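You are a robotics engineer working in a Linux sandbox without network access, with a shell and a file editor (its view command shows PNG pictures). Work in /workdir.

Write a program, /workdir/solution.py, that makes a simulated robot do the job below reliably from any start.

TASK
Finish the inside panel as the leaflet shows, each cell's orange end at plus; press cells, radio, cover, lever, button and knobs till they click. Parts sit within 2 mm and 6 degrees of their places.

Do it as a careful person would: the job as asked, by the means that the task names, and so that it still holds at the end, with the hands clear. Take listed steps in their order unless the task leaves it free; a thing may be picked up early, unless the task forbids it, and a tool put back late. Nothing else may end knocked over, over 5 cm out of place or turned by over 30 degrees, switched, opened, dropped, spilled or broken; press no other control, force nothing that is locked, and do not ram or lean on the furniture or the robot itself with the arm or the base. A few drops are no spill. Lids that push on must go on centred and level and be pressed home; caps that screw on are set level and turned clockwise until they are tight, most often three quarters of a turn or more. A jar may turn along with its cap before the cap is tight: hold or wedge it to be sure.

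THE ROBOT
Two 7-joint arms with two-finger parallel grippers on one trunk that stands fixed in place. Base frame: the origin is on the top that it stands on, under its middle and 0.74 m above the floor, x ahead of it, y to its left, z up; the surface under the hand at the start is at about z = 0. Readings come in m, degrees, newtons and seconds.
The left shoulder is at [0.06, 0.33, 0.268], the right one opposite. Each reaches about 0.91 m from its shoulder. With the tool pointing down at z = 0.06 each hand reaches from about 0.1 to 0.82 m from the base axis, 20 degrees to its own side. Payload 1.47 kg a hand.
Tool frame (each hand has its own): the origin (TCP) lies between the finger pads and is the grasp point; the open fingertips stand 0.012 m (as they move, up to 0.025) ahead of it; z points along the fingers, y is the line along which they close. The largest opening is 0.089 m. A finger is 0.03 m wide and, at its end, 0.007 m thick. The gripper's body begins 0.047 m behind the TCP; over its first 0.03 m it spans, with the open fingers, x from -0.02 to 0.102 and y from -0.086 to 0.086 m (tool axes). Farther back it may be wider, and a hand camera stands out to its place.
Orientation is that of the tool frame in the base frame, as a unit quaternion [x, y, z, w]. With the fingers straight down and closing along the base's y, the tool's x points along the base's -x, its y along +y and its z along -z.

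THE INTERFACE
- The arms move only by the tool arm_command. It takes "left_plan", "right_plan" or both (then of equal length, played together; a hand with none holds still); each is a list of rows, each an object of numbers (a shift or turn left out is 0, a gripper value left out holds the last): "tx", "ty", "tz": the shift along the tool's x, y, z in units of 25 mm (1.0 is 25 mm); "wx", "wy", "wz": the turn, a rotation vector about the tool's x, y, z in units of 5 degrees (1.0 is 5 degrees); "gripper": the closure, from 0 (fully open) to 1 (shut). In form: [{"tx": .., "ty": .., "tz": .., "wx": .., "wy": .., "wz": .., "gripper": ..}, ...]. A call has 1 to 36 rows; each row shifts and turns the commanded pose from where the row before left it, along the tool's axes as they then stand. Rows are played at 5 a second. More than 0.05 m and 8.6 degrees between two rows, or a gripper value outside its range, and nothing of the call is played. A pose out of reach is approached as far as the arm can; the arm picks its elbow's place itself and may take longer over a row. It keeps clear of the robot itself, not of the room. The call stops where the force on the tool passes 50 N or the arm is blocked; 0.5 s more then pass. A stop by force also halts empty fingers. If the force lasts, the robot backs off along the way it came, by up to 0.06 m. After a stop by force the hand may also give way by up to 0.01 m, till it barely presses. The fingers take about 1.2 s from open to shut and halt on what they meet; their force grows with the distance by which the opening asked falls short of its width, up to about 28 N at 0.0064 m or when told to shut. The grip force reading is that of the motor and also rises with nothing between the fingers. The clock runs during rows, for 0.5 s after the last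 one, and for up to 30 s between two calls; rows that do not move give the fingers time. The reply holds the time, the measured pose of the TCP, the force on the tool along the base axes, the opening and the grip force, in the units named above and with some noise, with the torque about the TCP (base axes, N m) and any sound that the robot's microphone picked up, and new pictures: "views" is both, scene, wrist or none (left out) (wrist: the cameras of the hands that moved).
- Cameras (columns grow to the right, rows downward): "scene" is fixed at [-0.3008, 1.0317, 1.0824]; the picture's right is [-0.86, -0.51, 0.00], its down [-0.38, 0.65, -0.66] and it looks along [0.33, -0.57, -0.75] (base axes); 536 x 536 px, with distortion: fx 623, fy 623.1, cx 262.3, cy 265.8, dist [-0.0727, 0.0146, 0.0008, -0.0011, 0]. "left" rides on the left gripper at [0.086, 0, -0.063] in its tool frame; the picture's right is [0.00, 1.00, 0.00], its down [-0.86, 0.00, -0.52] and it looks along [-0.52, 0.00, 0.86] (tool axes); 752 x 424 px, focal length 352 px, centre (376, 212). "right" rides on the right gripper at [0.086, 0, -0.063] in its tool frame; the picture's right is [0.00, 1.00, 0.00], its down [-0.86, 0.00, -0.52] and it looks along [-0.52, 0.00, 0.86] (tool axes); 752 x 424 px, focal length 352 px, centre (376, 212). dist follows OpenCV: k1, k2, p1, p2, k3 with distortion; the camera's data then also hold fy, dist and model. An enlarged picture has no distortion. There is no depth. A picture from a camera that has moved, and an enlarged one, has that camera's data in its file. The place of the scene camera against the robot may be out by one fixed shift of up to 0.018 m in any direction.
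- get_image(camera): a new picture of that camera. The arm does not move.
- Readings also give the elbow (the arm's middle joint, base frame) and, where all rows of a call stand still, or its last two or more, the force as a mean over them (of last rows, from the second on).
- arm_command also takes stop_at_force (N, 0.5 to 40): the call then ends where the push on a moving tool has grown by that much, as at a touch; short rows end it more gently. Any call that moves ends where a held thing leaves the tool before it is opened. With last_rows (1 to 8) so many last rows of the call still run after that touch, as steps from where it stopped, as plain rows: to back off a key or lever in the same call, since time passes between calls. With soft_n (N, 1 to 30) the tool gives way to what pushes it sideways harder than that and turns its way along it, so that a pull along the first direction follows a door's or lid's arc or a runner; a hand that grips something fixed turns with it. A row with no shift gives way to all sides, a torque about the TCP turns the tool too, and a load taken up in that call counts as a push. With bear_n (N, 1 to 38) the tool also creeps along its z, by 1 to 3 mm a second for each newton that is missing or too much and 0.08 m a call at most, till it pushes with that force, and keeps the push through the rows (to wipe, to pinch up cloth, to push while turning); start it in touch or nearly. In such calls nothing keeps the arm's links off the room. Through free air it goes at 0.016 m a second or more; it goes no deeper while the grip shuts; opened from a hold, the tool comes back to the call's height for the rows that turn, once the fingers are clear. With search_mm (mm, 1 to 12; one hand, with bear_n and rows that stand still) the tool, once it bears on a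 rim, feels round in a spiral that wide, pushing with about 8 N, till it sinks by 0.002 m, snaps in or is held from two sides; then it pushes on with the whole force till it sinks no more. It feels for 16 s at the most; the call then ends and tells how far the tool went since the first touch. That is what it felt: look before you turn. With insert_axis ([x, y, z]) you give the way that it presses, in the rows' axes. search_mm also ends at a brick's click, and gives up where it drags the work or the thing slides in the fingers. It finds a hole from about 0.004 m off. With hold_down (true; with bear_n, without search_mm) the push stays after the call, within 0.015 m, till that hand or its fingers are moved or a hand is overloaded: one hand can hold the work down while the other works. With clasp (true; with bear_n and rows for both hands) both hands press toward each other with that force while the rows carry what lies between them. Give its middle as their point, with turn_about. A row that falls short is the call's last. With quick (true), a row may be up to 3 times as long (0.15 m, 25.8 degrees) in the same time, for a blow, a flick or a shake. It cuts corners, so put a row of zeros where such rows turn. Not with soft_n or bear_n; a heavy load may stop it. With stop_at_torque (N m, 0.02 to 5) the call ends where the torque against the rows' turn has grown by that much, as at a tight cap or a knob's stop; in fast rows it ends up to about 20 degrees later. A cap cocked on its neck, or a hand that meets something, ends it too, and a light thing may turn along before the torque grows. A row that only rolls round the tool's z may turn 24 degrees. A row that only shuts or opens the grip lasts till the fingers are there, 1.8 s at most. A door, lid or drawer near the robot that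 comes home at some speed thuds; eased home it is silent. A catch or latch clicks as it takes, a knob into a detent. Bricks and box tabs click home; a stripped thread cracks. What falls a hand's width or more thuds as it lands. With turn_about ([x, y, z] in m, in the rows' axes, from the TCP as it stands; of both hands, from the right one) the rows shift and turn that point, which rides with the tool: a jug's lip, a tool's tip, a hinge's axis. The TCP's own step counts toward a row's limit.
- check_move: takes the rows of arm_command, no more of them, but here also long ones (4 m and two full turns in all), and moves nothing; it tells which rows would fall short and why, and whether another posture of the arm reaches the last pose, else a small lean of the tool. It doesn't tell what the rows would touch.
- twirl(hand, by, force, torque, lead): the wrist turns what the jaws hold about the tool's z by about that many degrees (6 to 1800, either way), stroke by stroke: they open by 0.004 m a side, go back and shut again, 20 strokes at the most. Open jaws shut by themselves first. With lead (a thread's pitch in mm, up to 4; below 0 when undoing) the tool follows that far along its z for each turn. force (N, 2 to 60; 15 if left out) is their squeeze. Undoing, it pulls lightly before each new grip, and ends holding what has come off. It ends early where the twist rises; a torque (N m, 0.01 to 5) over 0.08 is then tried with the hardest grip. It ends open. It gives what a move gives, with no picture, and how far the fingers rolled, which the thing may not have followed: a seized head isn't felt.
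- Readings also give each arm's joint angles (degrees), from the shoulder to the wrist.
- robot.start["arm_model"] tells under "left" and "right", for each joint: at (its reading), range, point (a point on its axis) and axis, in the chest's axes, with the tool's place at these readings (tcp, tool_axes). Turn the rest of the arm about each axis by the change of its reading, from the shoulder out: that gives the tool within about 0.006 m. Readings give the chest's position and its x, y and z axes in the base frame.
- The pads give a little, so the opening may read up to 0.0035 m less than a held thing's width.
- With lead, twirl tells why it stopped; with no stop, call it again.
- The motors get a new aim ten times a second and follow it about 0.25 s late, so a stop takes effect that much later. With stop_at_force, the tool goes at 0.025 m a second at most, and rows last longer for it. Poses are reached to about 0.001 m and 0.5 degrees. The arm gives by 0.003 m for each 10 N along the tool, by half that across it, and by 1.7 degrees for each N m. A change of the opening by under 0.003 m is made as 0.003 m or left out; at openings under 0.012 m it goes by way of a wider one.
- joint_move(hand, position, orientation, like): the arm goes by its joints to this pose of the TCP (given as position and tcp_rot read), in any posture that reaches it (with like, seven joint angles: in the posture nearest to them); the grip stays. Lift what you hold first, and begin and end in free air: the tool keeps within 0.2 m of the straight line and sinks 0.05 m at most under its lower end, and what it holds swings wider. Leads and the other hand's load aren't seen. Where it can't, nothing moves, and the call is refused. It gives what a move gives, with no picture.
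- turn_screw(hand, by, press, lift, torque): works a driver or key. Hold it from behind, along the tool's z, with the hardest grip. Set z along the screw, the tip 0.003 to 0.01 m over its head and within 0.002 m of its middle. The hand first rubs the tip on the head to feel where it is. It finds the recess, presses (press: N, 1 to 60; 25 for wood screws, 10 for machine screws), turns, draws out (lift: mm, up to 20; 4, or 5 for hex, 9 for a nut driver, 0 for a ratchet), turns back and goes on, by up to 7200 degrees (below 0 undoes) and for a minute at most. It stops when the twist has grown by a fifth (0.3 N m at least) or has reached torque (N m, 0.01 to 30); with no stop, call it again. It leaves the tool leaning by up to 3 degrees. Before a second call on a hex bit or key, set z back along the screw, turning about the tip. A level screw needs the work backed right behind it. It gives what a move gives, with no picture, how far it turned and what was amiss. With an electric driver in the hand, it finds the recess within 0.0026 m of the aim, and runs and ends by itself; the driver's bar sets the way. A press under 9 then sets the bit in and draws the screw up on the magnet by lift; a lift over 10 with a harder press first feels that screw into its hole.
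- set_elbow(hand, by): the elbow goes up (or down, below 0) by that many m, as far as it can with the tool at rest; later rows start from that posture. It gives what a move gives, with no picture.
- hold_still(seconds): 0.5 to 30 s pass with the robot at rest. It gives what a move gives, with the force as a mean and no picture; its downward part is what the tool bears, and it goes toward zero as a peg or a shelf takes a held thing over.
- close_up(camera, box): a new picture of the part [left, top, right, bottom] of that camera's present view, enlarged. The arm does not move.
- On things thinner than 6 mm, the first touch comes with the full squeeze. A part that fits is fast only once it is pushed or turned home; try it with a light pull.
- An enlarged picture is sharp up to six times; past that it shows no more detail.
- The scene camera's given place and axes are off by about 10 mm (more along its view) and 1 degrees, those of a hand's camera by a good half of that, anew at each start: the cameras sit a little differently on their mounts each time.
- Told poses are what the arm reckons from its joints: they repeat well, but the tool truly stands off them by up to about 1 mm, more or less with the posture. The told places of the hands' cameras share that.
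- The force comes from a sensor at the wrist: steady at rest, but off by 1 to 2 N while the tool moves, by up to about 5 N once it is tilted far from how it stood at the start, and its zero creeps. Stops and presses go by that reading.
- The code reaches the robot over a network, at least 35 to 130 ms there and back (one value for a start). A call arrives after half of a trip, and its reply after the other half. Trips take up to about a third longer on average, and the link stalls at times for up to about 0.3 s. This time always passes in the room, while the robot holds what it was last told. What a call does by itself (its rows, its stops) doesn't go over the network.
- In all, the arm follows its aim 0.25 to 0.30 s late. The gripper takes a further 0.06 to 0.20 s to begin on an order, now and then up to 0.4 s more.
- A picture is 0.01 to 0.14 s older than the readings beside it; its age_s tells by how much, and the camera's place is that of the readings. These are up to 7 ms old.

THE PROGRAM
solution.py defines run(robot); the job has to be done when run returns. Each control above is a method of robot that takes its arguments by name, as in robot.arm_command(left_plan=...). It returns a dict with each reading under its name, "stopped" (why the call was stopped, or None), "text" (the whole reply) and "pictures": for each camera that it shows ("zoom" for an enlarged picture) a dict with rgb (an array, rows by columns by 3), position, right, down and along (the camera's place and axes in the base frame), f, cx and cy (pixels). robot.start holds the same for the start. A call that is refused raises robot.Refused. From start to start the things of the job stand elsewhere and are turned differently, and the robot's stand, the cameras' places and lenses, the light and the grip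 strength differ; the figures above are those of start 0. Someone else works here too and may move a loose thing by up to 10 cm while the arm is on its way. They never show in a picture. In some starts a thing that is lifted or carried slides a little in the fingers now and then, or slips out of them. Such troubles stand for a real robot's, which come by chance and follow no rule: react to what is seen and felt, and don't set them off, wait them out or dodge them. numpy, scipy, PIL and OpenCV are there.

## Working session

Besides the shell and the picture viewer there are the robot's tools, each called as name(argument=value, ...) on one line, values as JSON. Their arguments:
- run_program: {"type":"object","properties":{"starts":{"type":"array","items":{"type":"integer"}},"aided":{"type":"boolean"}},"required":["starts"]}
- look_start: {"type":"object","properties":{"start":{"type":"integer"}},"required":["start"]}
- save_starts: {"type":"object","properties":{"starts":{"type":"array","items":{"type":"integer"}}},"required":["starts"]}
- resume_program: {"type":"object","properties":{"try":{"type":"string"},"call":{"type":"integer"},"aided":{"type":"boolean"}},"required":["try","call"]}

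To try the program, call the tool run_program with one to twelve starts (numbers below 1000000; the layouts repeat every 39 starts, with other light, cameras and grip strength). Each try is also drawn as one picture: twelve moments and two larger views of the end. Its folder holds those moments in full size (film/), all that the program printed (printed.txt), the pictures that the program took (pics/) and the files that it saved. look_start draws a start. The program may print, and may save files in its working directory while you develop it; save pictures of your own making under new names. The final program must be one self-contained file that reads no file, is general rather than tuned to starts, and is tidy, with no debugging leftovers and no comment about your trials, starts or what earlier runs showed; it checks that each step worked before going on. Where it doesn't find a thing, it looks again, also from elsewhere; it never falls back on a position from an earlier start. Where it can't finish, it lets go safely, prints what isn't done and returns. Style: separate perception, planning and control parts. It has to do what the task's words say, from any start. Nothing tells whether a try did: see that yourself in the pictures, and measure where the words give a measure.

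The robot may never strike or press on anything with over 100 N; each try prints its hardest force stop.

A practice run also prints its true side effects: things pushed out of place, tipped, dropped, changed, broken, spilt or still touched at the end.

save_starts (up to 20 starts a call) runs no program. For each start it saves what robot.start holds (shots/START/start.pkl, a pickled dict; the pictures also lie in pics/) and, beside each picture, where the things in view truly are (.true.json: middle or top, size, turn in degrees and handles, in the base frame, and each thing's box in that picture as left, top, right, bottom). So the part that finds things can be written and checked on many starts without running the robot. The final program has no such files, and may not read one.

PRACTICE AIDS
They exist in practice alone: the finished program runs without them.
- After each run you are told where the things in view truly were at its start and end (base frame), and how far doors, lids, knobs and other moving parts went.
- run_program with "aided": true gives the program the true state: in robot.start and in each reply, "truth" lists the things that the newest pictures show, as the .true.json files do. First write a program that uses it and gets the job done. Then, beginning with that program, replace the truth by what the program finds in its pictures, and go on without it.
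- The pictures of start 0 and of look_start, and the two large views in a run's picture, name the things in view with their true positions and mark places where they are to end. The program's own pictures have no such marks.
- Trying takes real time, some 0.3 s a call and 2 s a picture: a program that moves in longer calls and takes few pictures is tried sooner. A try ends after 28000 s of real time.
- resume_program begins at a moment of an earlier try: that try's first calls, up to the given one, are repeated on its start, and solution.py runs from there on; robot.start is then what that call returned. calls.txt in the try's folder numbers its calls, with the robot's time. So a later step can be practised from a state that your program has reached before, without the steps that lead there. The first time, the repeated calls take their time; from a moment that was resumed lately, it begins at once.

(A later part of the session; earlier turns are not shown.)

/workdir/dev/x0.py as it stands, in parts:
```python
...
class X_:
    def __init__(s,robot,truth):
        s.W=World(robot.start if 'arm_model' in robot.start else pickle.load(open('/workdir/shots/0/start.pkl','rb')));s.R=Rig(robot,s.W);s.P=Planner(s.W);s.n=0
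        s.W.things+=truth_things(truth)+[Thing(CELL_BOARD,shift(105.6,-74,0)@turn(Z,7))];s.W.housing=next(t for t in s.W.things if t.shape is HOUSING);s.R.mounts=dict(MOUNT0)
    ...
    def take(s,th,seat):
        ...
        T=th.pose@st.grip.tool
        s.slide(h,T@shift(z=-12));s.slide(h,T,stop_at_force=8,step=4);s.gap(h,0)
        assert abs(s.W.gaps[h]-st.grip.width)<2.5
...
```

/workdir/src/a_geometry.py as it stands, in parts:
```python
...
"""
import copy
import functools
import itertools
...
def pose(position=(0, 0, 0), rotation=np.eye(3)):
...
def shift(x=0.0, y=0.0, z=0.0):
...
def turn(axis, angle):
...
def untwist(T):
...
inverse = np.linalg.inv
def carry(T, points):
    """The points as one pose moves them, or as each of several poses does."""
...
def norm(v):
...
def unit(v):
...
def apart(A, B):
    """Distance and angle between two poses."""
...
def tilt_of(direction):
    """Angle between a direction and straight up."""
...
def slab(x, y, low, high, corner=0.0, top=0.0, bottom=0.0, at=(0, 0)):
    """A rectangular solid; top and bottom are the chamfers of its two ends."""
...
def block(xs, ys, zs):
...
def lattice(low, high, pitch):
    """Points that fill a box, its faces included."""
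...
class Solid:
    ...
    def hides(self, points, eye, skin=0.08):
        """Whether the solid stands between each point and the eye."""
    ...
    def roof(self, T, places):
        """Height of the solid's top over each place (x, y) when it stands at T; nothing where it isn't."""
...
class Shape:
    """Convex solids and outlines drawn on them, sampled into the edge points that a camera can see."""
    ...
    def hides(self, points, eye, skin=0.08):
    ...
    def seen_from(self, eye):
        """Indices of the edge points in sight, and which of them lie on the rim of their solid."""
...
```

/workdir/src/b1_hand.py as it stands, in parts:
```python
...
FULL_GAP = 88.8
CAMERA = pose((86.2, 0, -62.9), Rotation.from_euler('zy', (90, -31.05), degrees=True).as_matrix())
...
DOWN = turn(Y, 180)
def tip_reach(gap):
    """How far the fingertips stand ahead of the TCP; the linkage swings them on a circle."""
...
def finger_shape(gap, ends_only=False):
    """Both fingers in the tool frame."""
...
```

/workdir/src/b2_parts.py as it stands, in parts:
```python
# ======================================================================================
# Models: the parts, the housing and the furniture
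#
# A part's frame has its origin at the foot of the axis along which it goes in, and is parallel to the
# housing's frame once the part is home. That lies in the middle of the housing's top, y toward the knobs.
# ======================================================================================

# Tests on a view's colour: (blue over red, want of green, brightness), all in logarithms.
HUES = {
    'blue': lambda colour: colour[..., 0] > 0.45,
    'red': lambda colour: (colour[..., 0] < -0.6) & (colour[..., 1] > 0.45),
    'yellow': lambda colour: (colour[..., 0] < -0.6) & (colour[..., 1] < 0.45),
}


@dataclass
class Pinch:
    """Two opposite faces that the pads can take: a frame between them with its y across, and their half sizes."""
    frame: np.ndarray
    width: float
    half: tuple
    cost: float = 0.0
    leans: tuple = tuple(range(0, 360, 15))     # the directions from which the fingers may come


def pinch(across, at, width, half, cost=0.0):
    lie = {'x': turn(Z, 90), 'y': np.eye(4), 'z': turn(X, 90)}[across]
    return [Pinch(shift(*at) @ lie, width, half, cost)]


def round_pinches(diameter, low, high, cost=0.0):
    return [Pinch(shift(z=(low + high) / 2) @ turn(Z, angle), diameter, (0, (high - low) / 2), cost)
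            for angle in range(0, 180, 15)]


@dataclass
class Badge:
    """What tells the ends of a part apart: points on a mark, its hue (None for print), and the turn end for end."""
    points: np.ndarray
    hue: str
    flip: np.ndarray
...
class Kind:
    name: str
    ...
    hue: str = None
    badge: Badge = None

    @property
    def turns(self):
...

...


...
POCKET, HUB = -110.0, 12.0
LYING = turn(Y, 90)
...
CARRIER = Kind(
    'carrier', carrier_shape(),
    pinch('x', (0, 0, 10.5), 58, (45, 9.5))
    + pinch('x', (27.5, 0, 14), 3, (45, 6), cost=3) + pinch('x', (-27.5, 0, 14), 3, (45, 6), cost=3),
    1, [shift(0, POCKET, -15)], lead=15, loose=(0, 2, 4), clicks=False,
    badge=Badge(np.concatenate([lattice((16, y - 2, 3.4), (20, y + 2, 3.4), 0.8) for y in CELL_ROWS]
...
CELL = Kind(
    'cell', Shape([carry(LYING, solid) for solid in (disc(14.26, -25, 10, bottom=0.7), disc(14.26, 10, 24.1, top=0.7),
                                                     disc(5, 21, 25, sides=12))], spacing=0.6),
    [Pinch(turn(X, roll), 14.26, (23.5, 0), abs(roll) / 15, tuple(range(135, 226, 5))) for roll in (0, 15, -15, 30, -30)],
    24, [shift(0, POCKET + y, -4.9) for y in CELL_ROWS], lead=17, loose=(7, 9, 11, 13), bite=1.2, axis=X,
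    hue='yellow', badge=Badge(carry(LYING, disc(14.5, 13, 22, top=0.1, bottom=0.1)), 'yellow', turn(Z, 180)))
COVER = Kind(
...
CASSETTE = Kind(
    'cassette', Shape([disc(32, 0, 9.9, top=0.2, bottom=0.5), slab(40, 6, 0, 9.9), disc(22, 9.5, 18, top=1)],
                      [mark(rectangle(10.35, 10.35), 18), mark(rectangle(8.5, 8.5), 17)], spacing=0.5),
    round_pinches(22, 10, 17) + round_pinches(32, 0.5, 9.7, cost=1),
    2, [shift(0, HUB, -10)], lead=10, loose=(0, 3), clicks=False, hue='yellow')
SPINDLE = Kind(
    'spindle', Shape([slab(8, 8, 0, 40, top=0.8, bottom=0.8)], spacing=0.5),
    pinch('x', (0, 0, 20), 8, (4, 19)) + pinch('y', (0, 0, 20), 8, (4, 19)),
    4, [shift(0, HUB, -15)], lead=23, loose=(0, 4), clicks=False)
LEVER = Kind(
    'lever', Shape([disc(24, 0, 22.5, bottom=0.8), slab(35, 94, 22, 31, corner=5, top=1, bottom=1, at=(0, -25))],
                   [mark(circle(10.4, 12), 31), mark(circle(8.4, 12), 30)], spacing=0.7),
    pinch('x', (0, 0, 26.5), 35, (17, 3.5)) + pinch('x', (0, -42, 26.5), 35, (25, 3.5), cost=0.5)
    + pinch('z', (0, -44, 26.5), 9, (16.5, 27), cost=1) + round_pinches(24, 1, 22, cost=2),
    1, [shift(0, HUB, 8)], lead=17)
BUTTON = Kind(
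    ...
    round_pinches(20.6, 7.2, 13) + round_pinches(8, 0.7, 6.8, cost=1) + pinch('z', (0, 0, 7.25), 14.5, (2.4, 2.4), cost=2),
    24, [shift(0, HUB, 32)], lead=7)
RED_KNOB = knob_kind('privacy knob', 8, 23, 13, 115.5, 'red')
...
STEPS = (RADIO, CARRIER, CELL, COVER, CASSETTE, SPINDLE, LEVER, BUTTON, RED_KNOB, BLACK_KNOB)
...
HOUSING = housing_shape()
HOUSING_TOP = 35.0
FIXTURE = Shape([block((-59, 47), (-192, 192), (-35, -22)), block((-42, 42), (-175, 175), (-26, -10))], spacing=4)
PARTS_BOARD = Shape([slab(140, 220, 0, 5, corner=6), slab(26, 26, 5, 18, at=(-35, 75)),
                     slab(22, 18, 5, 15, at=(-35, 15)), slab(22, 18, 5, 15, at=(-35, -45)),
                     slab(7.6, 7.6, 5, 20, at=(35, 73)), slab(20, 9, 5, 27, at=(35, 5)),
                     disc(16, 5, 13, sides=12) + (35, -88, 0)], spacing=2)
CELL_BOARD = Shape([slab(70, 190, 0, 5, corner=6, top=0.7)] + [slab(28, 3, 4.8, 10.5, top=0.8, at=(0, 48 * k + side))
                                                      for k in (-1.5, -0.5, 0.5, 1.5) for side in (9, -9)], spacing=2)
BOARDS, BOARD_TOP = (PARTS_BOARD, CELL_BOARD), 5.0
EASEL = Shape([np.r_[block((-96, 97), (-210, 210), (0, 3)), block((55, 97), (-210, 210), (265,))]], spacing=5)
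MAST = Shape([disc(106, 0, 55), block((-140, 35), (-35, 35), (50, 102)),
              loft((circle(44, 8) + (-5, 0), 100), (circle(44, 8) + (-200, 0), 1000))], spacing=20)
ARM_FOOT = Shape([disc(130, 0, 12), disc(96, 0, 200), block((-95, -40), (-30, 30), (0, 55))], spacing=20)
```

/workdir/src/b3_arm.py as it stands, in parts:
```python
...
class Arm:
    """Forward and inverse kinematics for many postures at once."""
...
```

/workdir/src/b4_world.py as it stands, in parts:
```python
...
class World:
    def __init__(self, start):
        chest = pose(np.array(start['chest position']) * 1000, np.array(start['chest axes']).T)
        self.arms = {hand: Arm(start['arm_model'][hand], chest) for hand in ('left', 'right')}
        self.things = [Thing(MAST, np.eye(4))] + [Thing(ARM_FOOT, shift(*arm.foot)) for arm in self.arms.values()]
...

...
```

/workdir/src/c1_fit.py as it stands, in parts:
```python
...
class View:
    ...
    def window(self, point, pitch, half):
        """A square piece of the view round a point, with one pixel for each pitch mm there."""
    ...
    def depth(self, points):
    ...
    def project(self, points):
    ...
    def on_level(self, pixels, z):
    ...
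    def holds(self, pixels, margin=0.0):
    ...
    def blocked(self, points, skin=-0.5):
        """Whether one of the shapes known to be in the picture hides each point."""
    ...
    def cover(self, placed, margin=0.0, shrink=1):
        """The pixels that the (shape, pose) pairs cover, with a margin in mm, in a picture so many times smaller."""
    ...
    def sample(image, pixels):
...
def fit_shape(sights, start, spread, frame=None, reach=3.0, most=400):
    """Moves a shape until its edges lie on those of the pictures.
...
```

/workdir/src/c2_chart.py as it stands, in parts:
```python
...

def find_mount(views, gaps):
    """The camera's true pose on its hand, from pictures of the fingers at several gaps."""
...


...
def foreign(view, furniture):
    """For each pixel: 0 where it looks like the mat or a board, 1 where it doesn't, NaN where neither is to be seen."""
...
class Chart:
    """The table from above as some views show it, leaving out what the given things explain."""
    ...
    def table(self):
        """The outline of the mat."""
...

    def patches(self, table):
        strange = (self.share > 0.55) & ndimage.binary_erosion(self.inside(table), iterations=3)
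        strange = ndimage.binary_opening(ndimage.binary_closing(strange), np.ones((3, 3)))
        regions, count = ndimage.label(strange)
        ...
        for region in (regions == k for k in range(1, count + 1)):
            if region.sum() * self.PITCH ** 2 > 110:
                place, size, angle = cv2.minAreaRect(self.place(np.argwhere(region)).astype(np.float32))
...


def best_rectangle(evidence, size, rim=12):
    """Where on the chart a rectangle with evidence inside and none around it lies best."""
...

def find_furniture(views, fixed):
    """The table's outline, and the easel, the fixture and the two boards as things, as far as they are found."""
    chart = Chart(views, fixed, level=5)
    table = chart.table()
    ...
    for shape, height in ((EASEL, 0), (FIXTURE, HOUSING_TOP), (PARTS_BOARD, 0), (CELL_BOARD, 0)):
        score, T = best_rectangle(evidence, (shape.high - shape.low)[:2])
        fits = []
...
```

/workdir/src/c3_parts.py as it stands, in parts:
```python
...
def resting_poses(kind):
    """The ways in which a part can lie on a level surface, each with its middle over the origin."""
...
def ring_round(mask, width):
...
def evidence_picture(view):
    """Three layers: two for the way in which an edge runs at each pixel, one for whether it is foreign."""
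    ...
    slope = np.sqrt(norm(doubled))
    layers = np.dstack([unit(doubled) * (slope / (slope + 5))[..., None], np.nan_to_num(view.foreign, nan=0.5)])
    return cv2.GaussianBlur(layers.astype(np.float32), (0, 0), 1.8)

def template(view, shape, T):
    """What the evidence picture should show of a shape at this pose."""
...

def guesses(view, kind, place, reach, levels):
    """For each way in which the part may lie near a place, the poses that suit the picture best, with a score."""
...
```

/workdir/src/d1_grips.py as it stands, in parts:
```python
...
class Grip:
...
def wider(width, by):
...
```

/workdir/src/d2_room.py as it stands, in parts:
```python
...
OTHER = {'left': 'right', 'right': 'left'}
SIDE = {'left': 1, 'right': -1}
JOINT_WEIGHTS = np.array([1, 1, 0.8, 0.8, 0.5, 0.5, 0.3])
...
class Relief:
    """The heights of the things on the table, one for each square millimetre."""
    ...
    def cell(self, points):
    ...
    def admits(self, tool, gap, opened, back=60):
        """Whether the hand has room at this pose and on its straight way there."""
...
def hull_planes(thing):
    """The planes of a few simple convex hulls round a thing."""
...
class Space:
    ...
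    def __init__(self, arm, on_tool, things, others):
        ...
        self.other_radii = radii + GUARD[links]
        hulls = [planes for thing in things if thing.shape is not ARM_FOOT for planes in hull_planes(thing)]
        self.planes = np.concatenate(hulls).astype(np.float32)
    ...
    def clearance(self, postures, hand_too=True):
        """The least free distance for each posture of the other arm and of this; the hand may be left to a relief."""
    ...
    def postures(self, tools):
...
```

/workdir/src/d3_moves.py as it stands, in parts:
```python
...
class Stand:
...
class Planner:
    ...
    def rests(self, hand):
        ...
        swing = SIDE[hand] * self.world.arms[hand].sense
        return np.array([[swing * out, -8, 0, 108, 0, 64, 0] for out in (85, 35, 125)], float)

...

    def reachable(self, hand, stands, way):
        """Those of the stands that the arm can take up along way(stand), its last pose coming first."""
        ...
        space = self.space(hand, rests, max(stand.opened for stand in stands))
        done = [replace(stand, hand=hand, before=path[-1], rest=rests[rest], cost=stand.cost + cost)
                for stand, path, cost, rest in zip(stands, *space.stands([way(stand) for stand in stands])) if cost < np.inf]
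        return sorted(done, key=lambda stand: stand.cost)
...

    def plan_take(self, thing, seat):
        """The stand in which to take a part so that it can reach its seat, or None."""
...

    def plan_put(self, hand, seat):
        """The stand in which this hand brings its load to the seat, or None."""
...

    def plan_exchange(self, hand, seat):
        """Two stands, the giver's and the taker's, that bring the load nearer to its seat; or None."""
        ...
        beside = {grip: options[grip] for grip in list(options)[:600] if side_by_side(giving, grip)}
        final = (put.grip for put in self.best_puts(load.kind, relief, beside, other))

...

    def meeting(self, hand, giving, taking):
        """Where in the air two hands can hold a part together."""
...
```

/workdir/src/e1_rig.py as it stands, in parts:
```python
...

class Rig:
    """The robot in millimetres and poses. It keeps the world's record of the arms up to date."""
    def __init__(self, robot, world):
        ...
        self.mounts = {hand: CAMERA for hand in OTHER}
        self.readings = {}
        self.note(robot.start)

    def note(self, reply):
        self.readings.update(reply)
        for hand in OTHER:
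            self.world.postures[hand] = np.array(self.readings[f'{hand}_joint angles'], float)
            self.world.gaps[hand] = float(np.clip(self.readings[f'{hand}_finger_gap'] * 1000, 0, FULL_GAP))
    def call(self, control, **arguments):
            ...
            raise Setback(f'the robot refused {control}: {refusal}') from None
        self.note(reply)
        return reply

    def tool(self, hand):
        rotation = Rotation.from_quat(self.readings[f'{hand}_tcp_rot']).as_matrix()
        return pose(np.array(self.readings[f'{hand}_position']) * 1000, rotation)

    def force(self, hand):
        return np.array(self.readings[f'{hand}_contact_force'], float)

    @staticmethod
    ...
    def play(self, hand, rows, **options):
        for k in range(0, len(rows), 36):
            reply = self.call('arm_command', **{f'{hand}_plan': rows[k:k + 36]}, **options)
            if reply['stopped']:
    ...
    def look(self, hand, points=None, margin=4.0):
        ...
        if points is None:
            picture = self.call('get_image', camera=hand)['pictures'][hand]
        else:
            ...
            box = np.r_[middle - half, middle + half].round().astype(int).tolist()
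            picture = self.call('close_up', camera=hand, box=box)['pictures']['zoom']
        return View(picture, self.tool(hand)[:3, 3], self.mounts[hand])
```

View /workdir/dev/m1.png

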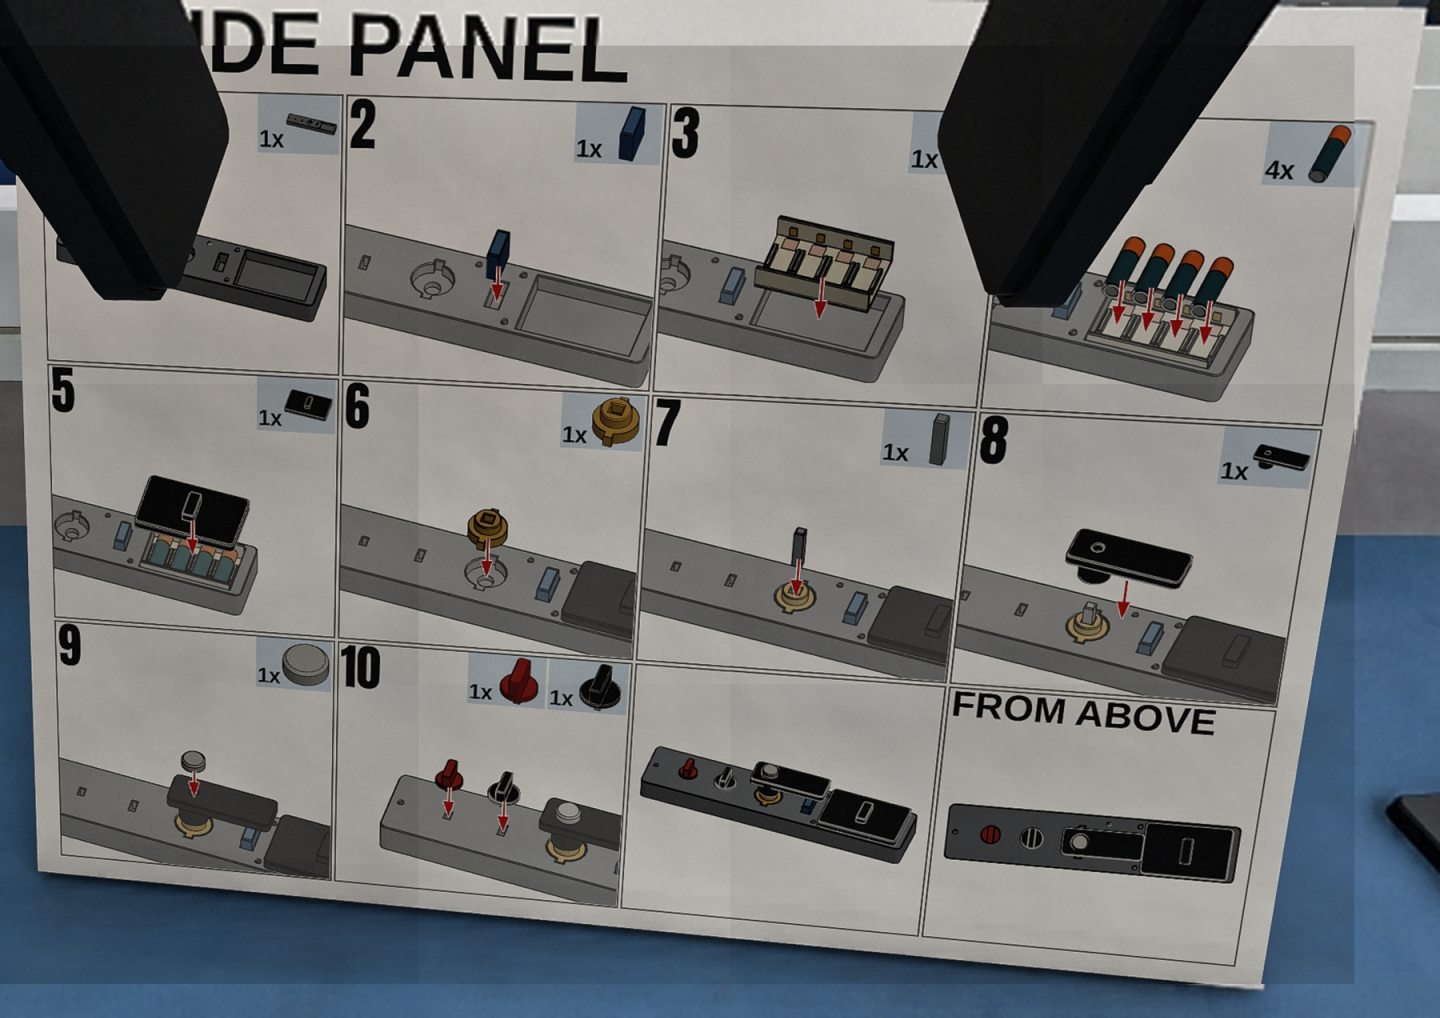

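```bash
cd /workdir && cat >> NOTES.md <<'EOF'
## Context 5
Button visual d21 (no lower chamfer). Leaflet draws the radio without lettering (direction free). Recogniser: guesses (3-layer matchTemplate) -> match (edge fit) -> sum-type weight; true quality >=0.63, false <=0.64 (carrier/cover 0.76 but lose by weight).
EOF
python3 - <<'EOF'
def sub(f,a,b,n=1):
    s=open(f).read();assert a in s,(f,a);open(f,'w').write(s.replace(a,b,n))
s=open('/workdir/src/c3_parts.py').read()
s=s[:s.index('def guesses')]+'''def guesses(view, kind, place, reach):
    """Rough poses for a part that rests within reach of a place, the likeliest first."""
    pitch = kind.shape.radius / 40
    slack = int(reach / pitch)
    near = view.window(place + 10 * Z, pitch, 54)
    picture = evidence_picture(view.window(place + 10 * Z, pitch, 54 + slack))
    found = []
    for rest in resting_poses(kind):
        middle = near.on_level(near.size // 2, place[2] + carry(rest, kind.shape.middle)[2])
        period = 360 // kind.order if abs(rest[2, :3] @ kind.axis) > 0.99 else 360
        trials = []
        for yaw in range(0, period, 10):
            T = shift(*middle[:2], place[2]) @ turn(Z, yaw) @ rest
            _, score, _, corner = cv2.minMaxLoc(cv2.matchTemplate(picture, template(near, kind.shape, T), cv2.TM_CCORR))
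            trials.append((score, yaw, shift(*near.on_level(near.size // 2 + corner - slack, middle[2]) - middle) @ T))
        for handicap in (0, 0.05, 0.1):
            if trials:
                score, yaw, T = max(trials, key=lambda trial: trial[0])
                found.append((score - handicap, T))
                trials = [trial for trial in trials if 25 < (trial[1] - yaw) % period < period - 25]
    return [T for _, T in sorted(found, key=lambda guess: -guess[0])]


def badge_evidence(view, kind, T):
    """Up to 1 each for seeing the part's badge where the pose has it and for missing it at the other end."""
    total = 0.0
    for sign, end in ((1, T), (-1, T @ kind.badge.flip)):
        points = carry(end, kind.badge.points)
        seen = view.holds(view.project(points)) & ~view.blocked(points, 0.5)
        seen &= ~kind.shape.hides(carry(inverse(T), points), carry(inverse(T), view.eye), -0.02)
        pixels = view.project(points[seen])
        if seen.mean() > 0.2 and np.linalg.eigvalsh(np.cov(pixels.T))[0] > 2:
            colour = view.sample(view.colour, pixels)
            shown = 5 * (HUES[kind.badge.hue](colour).mean() if kind.badge.hue else norm(colour[:, ::2].std(axis=0)))
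            total += sign * np.clip(2 * shown - 1, -1, 1)
    return total


def standing_out(view, kind, T):
    """Up to 0.25 where the pose covers what is foreign; less for each hue that the part shouldn't or should have."""
    inside = view.cover([(kind.shape, T)])
    ring = ring_round(inside, int(3 * view.focal / view.depth(T[:3, 3])) + 1)
    within, around = (np.r_[view.foreign[mask & np.isfinite(view.foreign)], [0.5] * 50].mean() for mask in (inside, ring))
    colour = view.colour[inside & ~view.cover(view.blockers)]
    shares = {hue: test(colour).sum() / max(len(colour), 1) for hue, test in HUES.items()}
    wrong = sum(share < 0.08 if hue == kind.hue else hue != 'blue' and share > 0.15 for hue, share in shares.items())
    return 0.25 * (within - around) - 0.3 * wrong


@dataclass
class Match:
    kind: Kind
    pose: np.ndarray
    quality: float              # above GOOD_MATCH for a part that is really there
    weight: float               # grows with how much of the picture the part explains
    leaning: bool = False


GOOD_MATCH = 0.6


def match(view, kind, start, spread, reach):
    fit = fit_shape([(view, kind.shape)], start, spread, shift(*carry(start, kind.shape.middle)), reach, most=250)
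    if not fit.length:
        return Match(kind, start, 0.0, 0.0)
    points = carry(fit.pose, kind.shape.points[kind.shape.seen_from(carry(inverse(fit.pose), view.eye))[0]])
    in_sight = (view.holds(view.project(points)) & ~view.blocked(points)).mean()
    quality = ((fit.support + fit.outline) / 2 + standing_out(view, kind, fit.pose)) * min(1, in_sight / 0.4)
    return Match(kind, fit.pose, quality, np.sqrt(fit.length) * (quality - 0.35))


def level_at(furniture, places):
    """Height of the mat, board, fixture or housing at each place."""
    return np.max([thing.shape.solids[0].roof(thing.pose, places) for thing in furniture
                   if thing.shape in (*BOARDS, FIXTURE, HOUSING)], axis=0, initial=0)


def settled(view, found, furniture):
    """A rough match made exact: the part rests on the level under it, unless it plainly leans on something."""
    kind, corners = found.kind, carry(found.pose, found.kind.shape.corners)
    low, middle = corners[:, 2].min(), carry(found.pose, kind.shape.middle)
    level = np.median(level_at(furniture, corners[corners[:, 2] < low + 1, :2]))
    start = shift(*view.on_level(view.project(middle), middle[2] + level - low) - middle) @ found.pose
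    lying = match(view, kind, start, (1, 1, 0.2, 0.3, 0.3, 2), 1.5)
    leaning = match(view, kind, start, (2, 2, 2, 6, 6, 4), kind.shape.radius / 6)
    leaning = match(view, kind, leaning.pose, (1, 1, 1, 3, 3, 2), 2)
    tilted = tilt_of((leaning.pose @ inverse(start))[:3, 2]) > 2
    return replace(leaning, leaning=True) if tilted and leaning.quality > lying.quality + 0.04 else lying


def recognise(view, patch, kinds, furniture):
    """The best match for one of the kinds at a patch, or None."""
    place = np.r_[patch.pose[:2, 3], level_at(furniture, patch.pose[None, :2, 3])]
    rough = [match(view, kind, T, (2, 2, 0.3, 0.3, 0.3, 5), kind.shape.radius / 8) for kind in kinds
             for T in guesses(view, kind, place, 10 + abs(kind.shape.radius - norm(patch.size) / 2))[:7]]
    exact = [settled(view, found, furniture) for found in sorted(rough, key=lambda found: -found.weight)[:3]]
    return max((found for found in exact if found.quality > GOOD_MATCH), key=lambda found: found.weight, default=None)


def right_way_round(view, found):
    """The match, turned end for end if the badge says so; None if the view doesn't tell."""
    if not found.kind.badge:
        return found
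    evidence = badge_evidence(view, found.kind, found.pose)
    if abs(evidence) < 0.4:
        return None
    turned = found.pose @ (found.kind.badge.flip if evidence < 0 else np.eye(4))
    return replace(found, pose=match(view, found.kind, turned, (0.5, 0.5, 0.2, 0.3, 0.3, 1), 1).pose)


def confirm(view, thing):
    """The pose of a loose part as a new view shows it, or None if it is no longer there."""
    spread = (3, 3, 2, 3, 3, 3) if thing.leaning else (3, 3, 0.2, 0.3, 0.3, 3)
    found = match(view, thing.kind, thing.pose, spread, 6)
    turned = thing.kind.badge and badge_evidence(view, thing.kind, found.pose) < -0.4
    return found.pose if found.quality > GOOD_MATCH - 0.08 and not turned else None


def find_in_hand(view, tool, load, slack=1.0):
    """The pose in the tool of a held part, which may have slid or swivelled between the pads."""
    pads = tool @ shift(z=tip_reach(load.width) - 4)
    sights, start = [(view, load.kind.shape)], tool @ load.in_tool
    held = fit_shape(sights, start, np.array([0.6, 0.3, 0.6, 0.5, 3, 2]) * slack, pads, 2.5 * slack)
    slid = fit_shape(sights, start, (4, 0.3 * slack, 4, 0.5 * slack, 12, 2), pads, 12)
    slid = fit_shape(sights, slid.pose, (1, 0.3, 1, 0.5, 3, 2), pads, 2.5)
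    return inverse(tool) @ (slid if slid.support > held.support + 0.1 else held).pose


def find_socket(views, housing, seat, base=None):
    """Where a seat lies, from ever closer views of the housing and of the part that forms its socket, if any."""
    for view, doubt in zip(views, (2.0, 0.7)):
        fit = fit_shape([(view, HOUSING)], housing, np.array([1, 1, 0.1, 0.02, 0.02, 0.2]) * doubt,
                        housing @ shift(y=seat[1, 3]), 2 * doubt)
        housing = fit.pose if fit.support > 0.25 else housing
    if base is None:
        return housing, housing @ seat
    view = copy.copy(views[-1])
    view.blockers = [(shape, T) for shape, T in view.blockers if shape is not base.kind.shape]
    start = housing @ base.seat
    fit = fit_shape([(view, base.shape)], start, (0.5, 0.5, 0.1, 0.1, 0.1, 0.7), housing @ seat, 1.5)
    return housing, (fit.pose if fit.support > 0.4 else start) @ inverse(base.seat) @ seat
'''
s=s.replace('''    layers = np.dstack([unit(doubled) * (slope / (slope + 5))[..., None], np.nan_to_num(view.foreign, nan=0.5)])
''','''    plain = slope / (slope + 5) * ~view.cover([item for item in view.blockers if item[0] not in BOARDS], 1)
    layers = np.dstack([unit(doubled) * plain[..., None], np.nan_to_num(view.foreign, nan=0.5)])
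''')
open('/workdir/src/c3_parts.py','w').write(s)

open('/workdir/src/b4_world.py','w').write('''# ======================================================================================
# Models: what is known of the table
# ======================================================================================

@dataclass(eq=False)
class Thing:
    shape: Shape
    pose: np.ndarray
    kind: Kind = None
    seat: np.ndarray = None     # its pose in the housing, once it is home
    leaning: bool = False

    @property
    def middle(self):
        return carry(self.pose, self.shape.middle)

    @property
    def corners(self):
        return carry(self.pose, self.shape.corners)


class Patch(Thing):
    """Something on the table that isn't yet known: its size, and the share of it that has each hue."""

    def __init__(self, T, size, hues):
        super().__init__(Shape([slab(*size, 0, 32)], spacing=10), T)
        self.size, self.hues = np.sort(size), hues
        self.looks = []         # the directions from which it has been looked at in vain

    @classmethod
    def of(cls, kind, T):
        """Where a part should be that has not been seen there."""
        corners = carry(T, kind.shape.corners)[:, :2].astype(np.float32)
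        place, size, angle = cv2.minAreaRect(corners)
        return cls(shift(*place) @ turn(Z, angle), np.maximum(size, 25), {hue: hue == kind.hue for hue in HUES})

    def misfit(self, kind):
        """How unlikely it is to be a part of this kind."""
        size = np.sort(kind.shape.high - kind.shape.low)[1:]
        return norm(np.log((self.size + 4) / (size + 4))) * 3 + sum(
            abs(min(share * 4, 1) - (hue == kind.hue)) for hue, share in self.hues.items())


@dataclass(eq=False)
class Load:
    """A part in the fingers, with its pose in the tool's frame."""
    kind: Kind
    in_tool: np.ndarray
    width: float
    sound: bool = True          # whether it is still held by the faces by which it was taken


class World:
    def __init__(self, start):
        chest = pose(np.array(start['chest position']) * 1000, np.array(start['chest axes']).T)
        self.arms = {hand: Arm(start['arm_model'][hand], chest) for hand in ('left', 'right')}
        self.things = [Thing(MAST, np.eye(4))] + [Thing(ARM_FOOT, shift(*arm.foot)) for arm in self.arms.values()]
        self.table = None
        self.postures, self.gaps, self.loads = {}, {}, {hand: None for hand in self.arms}

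    def besides(self, *things):
        return [thing for thing in self.things if thing not in things]

    def with_shape(self, shape):
        return next((thing for thing in self.things if thing.shape is shape), None)

    @property
    def housing(self):
        return self.with_shape(HOUSING)

    @property
    def patches(self):
        return [thing for thing in self.things if isinstance(thing, Patch)]

    @property
    def furniture(self):
        return [thing for thing in self.besides(*self.patches) if not thing.kind]

    def loose(self, *kinds):
        return [thing for thing in self.things if thing.kind in kinds and thing.seat is None]

    def home(self, *kinds):
        return [thing for thing in self.things if thing.kind in kinds and thing.seat is not None]

    def place_housing(self, T):
        """Moves the housing with all that is fixed to it."""
        for thing in [self.housing, self.with_shape(FIXTURE)] + self.home(*STEPS):
            thing.pose = T if thing.seat is None else T @ thing.seat
''')
f='/workdir/src/b2_parts.py'
sub(f,"    badge: Badge = None\n","    badge: Badge = None\n    base: 'Kind' = None         # the part that forms its socket, where the housing doesn't\n")
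sub(f,"    hue='yellow', badge=Badge(carry(LYING","    hue='yellow', base=CARRIER, badge=Badge(carry(LYING")
sub(f,"lead=23, loose=(0, 4), clicks=False)","lead=23, loose=(0, 4), clicks=False, base=CASSETTE)")
sub(f,"[shift(0, HUB, 8)], lead=17)","[shift(0, HUB, 8)], lead=17, base=SPINDLE)")
sub(f,"[shift(0, HUB, 32)], lead=7)","[shift(0, HUB, 32)], lead=7, base=LEVER)")
sub(f,"HOUSING_TOP = 35.0\n",'''HOUSING_TOP = 35.0
POCKET_WALLS = Shape([block(xs, ys, (-26, -0.7)) for xs, ys in (
    ((-35, 35), (POCKET + 46, 166)), ((-35, 35), (-168, POCKET - 46)), ((-35, -30), (-168, 0)), ((30, 35), (-168, 0)))], spacing=50)
''')
sub(f,"slab(26, 26, 5, 18, at=(-35, 75))","slab(26, 26, 5, 18, at=HOLDER[:2])")
sub(f,"PARTS_BOARD = ","HOLDER = (-35, 75, 5)       # where the spindle stands on the parts board\nPARTS_BOARD = ")
s=open(f).read()
s+='''
BEHIND = Shape([block((-700, -130), (-1000, 1000), (0, 330))], spacing=200)     # room that the cameras never see
AHEAD = Shape([block((360, 800), (-700, 700), (0, 268))], spacing=200)          # where the easel may stand
'''
open(f,'w').write(s.replace('\n\nBEHIND','\nBEHIND'))
f='/workdir/src/c2_chart.py'
sub(f,'''def find_furniture(views, fixed):
    """The table's outline, and the easel, the fixture and the two boards as things, as far as they are found."""
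    chart = Chart(views, fixed, level=5)''','''def find_furniture(views, known):
    """The table's outline, and those of the easel, the fixture and the two boards that are newly found."""
    chart = Chart(views, known, level=5)''')
sub(f,'''        score, T = best_rectangle(''','''        if any(thing.shape is shape for thing in known):
            continue
        score, T = best_rectangle(''')
sub(f,"    def patches(self, table):\n        strange = (self.share > 0.55)","    def patches(self, table, keen=False):\n        \"\"\"What may be parts; when keen, fainter and smaller spots count too.\"\"\"\n        strange = (self.share > (0.3 if keen else 0.55))")
sub(f,"ndimage.binary_closing(strange), np.ones((3, 3)))","ndimage.binary_closing(strange), np.ones((2, 2) if keen else (3, 3)))")
sub(f,"self.PITCH ** 2 > 110:","self.PITCH ** 2 > (60 if keen else 110):")
f='/workdir/src/d2_room.py'
sub(f,"        hulls = [planes for thing in things if thing.shape is not ARM_FOOT for planes in hull_planes(thing)]","        things = [thing for thing in things if thing.shape is not ARM_FOOT] + [Thing(BEHIND, np.eye(4))]\n        hulls = [planes for thing in things for planes in hull_planes(thing)]")
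f='/workdir/src/d3_moves.py'
sub(f,"(85, 35, 125)","(85, 35, 105)")
sub(f,"def reachable(self, hand, stands, way):","def reachable(self, hand, stands, way, aloft=False):")
sub(f,'''        done = [replace(stand, hand=hand, before=path[-1], rest=rests[rest], cost=stand.cost + cost)
                for stand, path, cost, rest in zip(stands, *space.stands([way(stand) for stand in stands])) if cost < np.inf]''','''        found = zip(stands, *space.stands([way(stand) for stand in stands], aloft))
        done = [replace(stand, hand=hand, before=path[-1], rest=rests[rest], cost=stand.cost + cost)
                for stand, path, cost, rest in found if cost < np.inf]''')
s=open(f).read()
a=s.index("        final = (put.grip for put in self.best_puts");b=s.index("    def meeting")
s=s[:a]+'''        meetings = (self.meeting(hand, giving, put.grip) for put in self.best_puts(load.kind, relief, beside, other)[:6])
        return next(filter(None, meetings), None)

'''+s[b:]
s+='''
    def plan_set_down(self, hand):
        """The stand in which to lay the load on a free place of the mat that both hands reach well, or None."""
        load = self.world.loads[hand]
        kind, grip = load.kind, Grip(inverse(load.in_tool), load.width)
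        relief, opened = Relief(self.world.things, finger_room=3), wider(load.width, 8)
        room = ndimage.distance_transform_edt(relief.heights[::5, ::5] == 0) * 5
        places = [place for place in lattice((100, -450, 0), (520, 450, 0), 30)
                  if cv2.pointPolygonTest(self.world.table.astype(np.float32), tuple(place[:2]), True) > 90]

        def unease(place):
            crowding = max(0, kind.shape.radius + 60 - room[tuple(relief.cell(place) // 5)])
            return crowding * 10 + sum(abs(norm(place - arm.foot) - 420) for arm in self.world.arms.values())

        stands = []
        for place, rest, spin in itertools.product(sorted(places, key=unease)[:12:4], resting_poses(kind), kind.turns):
            tilt = tilt_of(-(rest @ spin @ grip.tool)[:3, 2])
            cost = unease(place) / 100 + tilt / 15 + tilt_of(rest[:3, 2]) / 90
            stands += [Stand('', grip, shift(*place) @ turn(Z, yaw) @ rest @ spin, opened, cost=cost)
                       for yaw in range(0, 360, 45) if tilt < 65]
        for short in (0, 3, 8, 15):
            fitting = (replace(stand, short=short) for stand in sorted(stands, key=lambda stand: stand.cost)
                       if relief.admits(shift(z=short) @ stand.tool, load.width, opened))
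            if found := self.reachable(hand, list(itertools.islice(fitting, 120)), lambda stand: [
                    stand.tool, stand.tool @ shift(z=-APPROACH), shift(z=LIFT) @ stand.tool]):
                return found[0]
        return None

    def handiest(self, stands, way, aloft=False):
        """The stand that either hand takes up most easily from where it is, or None."""
        found = [stand for hand in OTHER if not self.world.loads[hand] for stand in self.reachable(hand, stands, way, aloft)]
        return min(found, default=None, key=lambda stand: stand.cost + norm(
            (stand.before - self.world.postures[stand.hand]) * JOINT_WEIGHTS) / 80)

    def plan_press(self, thing):
        """The stand in which the shut fingertips rest on the top of a part that is home, or None."""
        relief = Relief(self.world.besides(thing), finger_room=0)
        under = carry(thing.pose, lattice((-4, -4, 0), (4, 4, 0), 1))[:, :2]
        top = max(solid.roof(thing.pose, under).max() for solid in thing.shape.solids)
        over = pose(np.r_[thing.pose[:2, 3], top], self.world.housing.pose[:3, :3])
        stands = [Stand('', Grip(turn(Z, yaw) @ DOWN @ shift(z=-tip_reach(0)), 0), over, 0.0, cost=bool(yaw % 180) * 1.5)
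                  for yaw in range(0, 360, 90)]
        stands = [stand for stand in stands if relief.admits(shift(z=1) @ stand.tool, 0, 0)] or stands
        return self.handiest(stands, lambda stand: [stand.tool, shift(z=thing.kind.loose[-1] + HOVER) @ stand.tool])

    def in_sight(self, patch, eye):
        """Whether nothing known stands between a camera and the patch."""
        points = np.r_[patch.corners[patch.corners[:, 2] > 0], [patch.middle]]
        return not any(thing.shape.hides(carry(inverse(thing.pose), points), carry(inverse(thing.pose), eye), -8).any()
                       for thing in self.world.things if thing.shape in (MAST, ARM_FOOT, EASEL)
                       and thing.shape.distance(carry(inverse(thing.pose), points)).min() > 8)

    def plan_look(self, patch):
        """A stand with a slanting view of the patch, across the directions that were tried before; or None."""
        stands = []
        for heading, lean, distance in itertools.product(range(0, 360, 30), (5, -10, 20), (260, 360)):
            tool = shift(*patch.middle) @ turn(Z, heading) @ DOWN @ turn(Y, lean) @ shift(*-carry(CAMERA, distance * Z))
            eye = carry(tool, CAMERA[:3, 3])
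            again = sum(abs(unit((eye - patch.middle)[:2]) @ look) for look in patch.looks)
            if self.in_sight(patch, eye):
                stands.append(Stand('', Grip(tool, FULL_GAP), np.eye(4), FULL_GAP,
                                    cost=4 * again + abs(lean - 5) / 10 + distance / 70))
        return self.handiest(stands, lambda stand: [stand.tool], aloft=True)

    def plan_overview(self, hand, bearing):
        """The stand from which a hand's camera looks down on a sector of the table, or None."""
        over = shift(*self.world.arms[hand].foot) @ turn(Z, bearing * SIDE[hand]) @ shift(420, 0, 440)
        tool = over @ turn(Y, 13) @ turn(Z, -90) @ turn(X, 180) @ inverse(CAMERA)
        stand = Stand(hand, Grip(tool, FULL_GAP), np.eye(4), FULL_GAP)
        return next(iter(self.reachable(hand, [stand], lambda stand: [tool], aloft=True)), None)
'''
open(f,'w').write(s)

f='/workdir/src/e1_rig.py'
sub(f,"        self.readings = {}\n","        self.readings, self.clicks = {}, 0\n")
sub(f,"        self.readings.update(reply)\n","        self.readings.update(reply)\n        self.clicks += any(sound in str(reply.get('heard')) for sound in ('snap', 'click'))\n")
sub(f,'''        self.note(reply)
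        return reply

    def tool''','''        self.note(reply)
        for hand, load in self.world.loads.items():
            if load and abs(self.world.gaps[hand] - load.width) > min(2.5, load.width / 2):
                self.note(self.robot.hold_still(seconds=2))
                load.width, load.sound = self.world.gaps[hand], False
                self.world.loads[hand] = load if load.width > 1.2 else None
                raise Setback(f'the {load.kind.name} slipped in or out of the fingers')
        return reply

    def tool''')
EOF
cat > src/e2_mover.py <<'EOF'
class Mover:
    """Brings the arms to their stands and away again."""

    def __init__(self, rig, planner):
        self.rig, self.planner, self.world = rig, planner, rig.world

    def go(self, hand, posture):
        if np.abs(self.world.postures[hand] - posture).max() < 2:
            return
        way = self.planner.space(hand).route(self.world.postures[hand], posture)
        if way is None:
            raise Setback(f'no free way for the {hand} arm')
        for posture in way:
            if self.rig.swing(hand, posture)['stopped']:
                raise Setback(f'the {hand} arm was stopped on its way')

    def clear(self, hand, posture):
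        """Sends an arm to a resting posture, after the other one if that is in its way."""
        try:
            if self.planner.space(hand).clearance(posture[None]).min() > 15:
                return self.go(hand, posture)
        except Setback:
            pass
        self.go(OTHER[hand], self.planner.rests(OTHER[hand])[0])
        return self.go(hand, posture)

    def take_up(self, stand):
        if stand is None:
            raise Setback('no posture found for the next move')
        if not self.world.loads[stand.hand] and abs(self.world.gaps[stand.hand] - stand.opened) > 1.5:
            self.rig.set_gap(stand.hand, stand.opened)
        try:
            if stand.rest is not None:
                self.clear(OTHER[stand.hand], stand.rest)
            self.go(stand.hand, stand.before)
        except Setback:
            self.planner.refused.append((stand.hand, stand.tool))
            raise

    def reach(self, stand, target, step=12.0, tolerance=1.5, **options):
        """A straight move that has to arrive; where it doesn't, the stand is not planned again."""
        self.rig.slide(stand.hand, target, step, pause=0 if options else 1, **options)
        if not np.less(apart(self.rig.tool(stand.hand), target), (tolerance, 2)).all():
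            self.planner.refused.append((stand.hand, stand.tool))
            raise Setback(f'the {stand.hand} hand did not arrive')

    def withdraw(self, hand, back=30.0, up=25.0):
        """Back along the fingers, then up."""
        start = self.rig.tool(hand)
        behind = start @ shift(z=-back)
        self.rig.play(hand, self.rig.rows(start, behind, 12) + self.rig.rows(behind, shift(z=up) @ behind, 25))

    def park(self):
        for hand in OTHER:
            self.clear(hand, self.planner.rests(hand)[0])
EOF
cat > src/e3_scout.py <<'EOF'
class Scout:
    """Takes the pictures that keep the world's record of the table true."""
    BEARINGS = (95, 40, -15, -70)

    def __init__(self, mover):
        self.mover, self.rig, self.planner, self.world = mover, mover.rig, mover.planner, mover.world
        self.mount_support = {hand: 0.0 for hand in OTHER}
        self.surveys = 0

    def look(self, hand, points=None, margin=4.0, ignoring=()):
        """A view that knows what stands in it."""
        view = self.rig.look(hand, points, margin)
        view.blockers = [(finger_shape(round(self.world.gaps[whose])), view.tool if whose == hand else self.rig.tool(whose))
                         for whose in OTHER]
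        view.blockers += [(thing.shape, thing.pose) for thing in self.world.besides(*ignoring) if thing.kind]
        return view

    def look_at_table(self, hand, thing, margin):
        """A close view of something that lies about; the board under it is set right on the way."""
        view = self.look(hand, thing.corners, margin, ignoring=[thing])
        boards = [board for board in self.world.furniture if board.shape in BOARDS]
        for board in boards:
            if board.shape.distance(carry(inverse(board.pose), thing.middle)) < 30:
                fit = fit_shape([(view, board.shape)], board.pose, (2, 2, 0.1, 0.02, 0.02, 0.5), shift(*thing.middle), 4)
                board.pose = fit.pose if fit.support > 0.35 else board.pose
        view.foreign = foreign(view, self.world.furniture)
        view.blockers += [(board.shape, board.pose) for board in boards]
        return view

    def calibrate(self, hand, open_view):
        views, gaps = [open_view], [self.world.gaps[hand]]
        for gap in (62, 35, 12):
            self.rig.set_gap(hand, gap, pause=1)
            views.append(self.rig.look(hand))
            gaps.append(self.world.gaps[hand])
        mount, support = find_mount(views, gaps)
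        if support > self.mount_support[hand]:
            self.rig.mounts[hand], self.mount_support[hand] = mount, support

    def overviews(self):
        """Views of the whole table, from other places at each survey."""
        views, aside = [], (0, 14, -14)[self.surveys % 3]
        for hand in OTHER:
            mine = []
            for bearing in self.BEARINGS[::-SIDE[hand]]:
                try:
                    self.mover.take_up(self.planner.plan_overview(hand, min(bearing + aside, 100)))
                except Setback:
                    continue
                mine.append(self.look(hand))
                if self.mount_support[hand] < 0.52:
                    self.calibrate(hand, mine[-1])
            for view in mine:
                view.pose = view.tool @ self.rig.mounts[hand]
            views += mine
        return views

    def survey(self, keen=False):
        """Forgets where all loose things are and charts the table anew."""
        world = self.world
        unseen = [] if world.with_shape(EASEL) else [Thing(AHEAD, np.eye(4))]
        boards = [thing for thing in world.things if thing.shape in BOARDS]
        world.things = world.besides(*world.loose(*STEPS), *world.patches) + unseen
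        try:
            views = self.overviews()
        finally:
            world.things = world.besides(*unseen)
        self.surveys += 1
        world.table, found = find_furniture(views, world.besides(*boards))
        world.things = world.besides(*(world.with_shape(thing.shape) for thing in found)) + found
        world.things += Chart(views, world.things).patches(world.table, keen)
        if world.with_shape(PARTS_BOARD) and not world.home(SPINDLE):
            world.things.append(Patch.of(SPINDLE, world.with_shape(PARTS_BOARD).pose @ shift(*HOLDER)))

    def watcher(self, patch):
        """The hand whose camera has a good view of a patch from where it is, if any."""
        for hand in OTHER:
            camera = self.rig.tool(hand) @ self.rig.mounts[hand]
            local = carry(inverse(camera), patch.corners)
            in_frame = (np.abs(local[:, :2] / local[:, 2:] + (0, 0.2)) < (0.8, 0.35)).all()
            slant = tilt_of(unit(camera[:3, 3] - patch.middle))
            if in_frame and 150 < local[:, 2].mean() < 380 and 12 < slant < 42 and self.planner.in_sight(patch, camera[:3, 3]):
                return hand
        return None

    def inspect(self, patch):
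        """Looks at a patch from close by and puts the parts that it turns out to be in its place."""
        hand = None if patch.looks else self.watcher(patch)
        if not hand:
            stand = self.planner.plan_look(patch)
            patch.looks.append(unit((carry(stand.tool, CAMERA[:3, 3]) - patch.middle)[:2]) if stand else np.zeros(2))
            self.mover.take_up(stand)
            hand = stand.hand
        else:
            patch.looks.append(unit((carry(self.rig.tool(hand), CAMERA[:3, 3]) - patch.middle)[:2]))
        first = len(patch.looks) == 1
        view = self.look_at_table(hand, patch, 12 if first else 45)
        kinds = sorted((kind for kind in STEPS if len(self.world.home(kind)) < len(kind.seats)), key=patch.misfit)
        kinds = [kind for kind in kinds if patch.misfit(kind) < patch.misfit(kinds[0]) + (1.3 if first else 4)]
        area = patch.size.prod()
        while area > 0.4 * patch.size.prod() and (found := recognise(view, patch, kinds, self.world.furniture)):
            if not (found := right_way_round(view, found)):
                return
            thing = Thing(found.kind.shape, found.pose, found.kind, leaning=found.leaning)
            covered = [other for other in self.world.patches if cv2.pointPolygonTest(
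                cv2.convexHull(thing.corners[:, :2].astype(np.float32)), tuple(other.middle[:2]), True) > -8]
            self.world.things = self.world.besides(patch, *covered) + [thing]
            view.blockers.append((thing.shape, thing.pose))
            view.foreign[view.cover(view.blockers[-1:], 2)] = np.nan
            area -= 1.3 * Patch.of(thing.kind, thing.pose).size.prod()
        if len(patch.looks) >= 3:
            self.world.things = self.world.besides(patch)

    def find(self, kind):
        """A loose part of the kind, with what lies round it known too."""
        for keen in (False, True, True, None):
            while not self.world.loose(kind) and self.world.patches:
                self.inspect(min(self.world.patches, key=lambda patch: patch.misfit(kind) + len(patch.looks)))
            if self.world.loose(kind):
                break
            if keen is None:
                raise GiveUp(f'the {kind.name} is nowhere to be seen')
            self.survey(keen)
        thing = self.world.loose(kind)[0]
        while near := [patch for patch in self.world.patches if len(patch.looks) < 2
                       and norm(patch.middle - thing.middle) < patch.shape.radius + thing.shape.radius + 45]:
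            self.inspect(near[0])
        return thing
EOF
cat > src/e4_fitter.py <<'EOF'
class Fitter:
    """The work of the hands on one part."""

    def __init__(self, scout):
        self.scout, self.mover, self.rig = scout, scout.mover, scout.rig
        self.planner, self.world = scout.planner, scout.world

    def held(self, hand):
        """The pose of the part in this hand."""
        return self.rig.tool(hand) @ self.world.loads[hand].in_tool

    def look_at_load(self, hand):
        load = self.world.loads[hand]
        view = self.scout.look(hand, carry(self.held(hand), load.kind.shape.corners), 8)
        load.in_tool = find_in_hand(view, view.tool, load)

    def close_on(self, stand):
        """Shuts the fingers and tells whether they hold the faces that they were meant to."""
        self.rig.set_gap(stand.hand, 0, pause=1)
        return abs(self.world.gaps[stand.hand] - stand.grip.width + 0.3) < 1.3

    def feel_for_cradle(self, stand):
        """A cell lies deep between two ribs: the half shut fingertips touch down on them."""
        hand = stand.hand
        self.rig.set_gap(hand, stand.grip.width + 3.5)
        self.rig.slide(hand, shift(z=-1.2) @ stand.tool, step=0.7, stop_at_force=3.5)
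        self.rig.slide(hand, shift(z=0.4) @ self.rig.tool(hand))

    def take(self, thing, seat):
        """Lifts a loose part; the hand that holds it is returned."""
        stand = self.planner.plan_take(thing, seat)
        self.mover.take_up(stand)
        hand, kind = stand.hand, thing.kind
        seen = confirm(self.scout.look_at_table(hand, thing, 12), thing)
        self.world.things.remove(thing)
        if seen is None:
            self.world.things.append(Patch.of(kind, thing.pose))
            raise Setback(f'the {kind.name} is not where it was')
        try:
            stand = replace(stand, part=seen)
            target = shift(z=2.0 if kind is CELL else 0.0) @ stand.tool
            self.mover.reach(stand, target @ shift(z=-APPROACH * 0.6))
            self.mover.reach(stand, target, step=4, tolerance=2.2, stop_at_force=6)
            if kind is CELL:
                self.feel_for_cradle(stand)
            if not self.close_on(stand):
                self.planner.refused.append((hand, stand.tool))
                raise Setback(f'the fingers missed the {kind.name}')
        except Setback:
            self.rig.set_gap(hand, stand.opened)
            self.mover.withdraw(hand, APPROACH)
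            self.world.things.append(Patch.of(kind, seen))
            raise
        self.world.loads[hand] = Load(kind, inverse(self.rig.tool(hand)) @ seen, self.world.gaps[hand])
        self.rig.slide(hand, shift(z=LIFT) @ self.rig.tool(hand), step=10, pause=1)
        self.look_at_load(hand)
        return hand

    def exchange(self, giver, taker):
        """Passes a part from one hand to the other."""
        load = self.world.loads[giver.hand]
        self.mover.take_up(giver)
        self.mover.take_up(taker)
        view = self.scout.look(taker.hand, carry(self.held(giver.hand), load.kind.shape.corners), 10)
        tool = self.rig.tool(giver.hand)
        taker = replace(taker, part=tool @ find_in_hand(view, tool, load, slack=2.5))
        try:
            self.mover.reach(taker, taker.tool @ shift(z=-APPROACH * 0.6))
            self.mover.reach(taker, taker.tool, step=4, stop_at_force=4)
            if not self.close_on(taker):
                raise Setback(f'the {taker.hand} hand missed the {load.kind.name}')
        except Setback:
            self.planner.refused.append((taker.hand, taker.tool))
            self.rig.set_gap(taker.hand, taker.opened)
            self.mover.withdraw(taker.hand, APPROACH, up=0)
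            raise
        self.world.loads[giver.hand] = None
        self.world.loads[taker.hand] = Load(load.kind, inverse(self.rig.tool(taker.hand)) @ taker.part,
                                            self.world.gaps[taker.hand])
        try:
            self.rig.set_gap(giver.hand, giver.opened, pause=1)
        finally:
            self.mover.withdraw(giver.hand, APPROACH, up=0)
        self.look_at_load(taker.hand)

    def let_go(self, stand):
        self.world.loads[stand.hand] = None
        self.rig.set_gap(stand.hand, stand.opened, pause=1)
        self.mover.withdraw(stand.hand)

    def set_down(self, hand):
        """Lays the load on the mat, to be taken anew."""
        stand, kind = self.planner.plan_set_down(hand), self.world.loads[hand].kind
        self.mover.take_up(stand)
        self.rig.slide(hand, shift(z=stand.short - 1) @ stand.tool, step=2, stop_at_force=3)
        self.world.things.append(Patch.of(kind, self.held(hand)))
        self.let_go(stand)

    def aim(self, stand):
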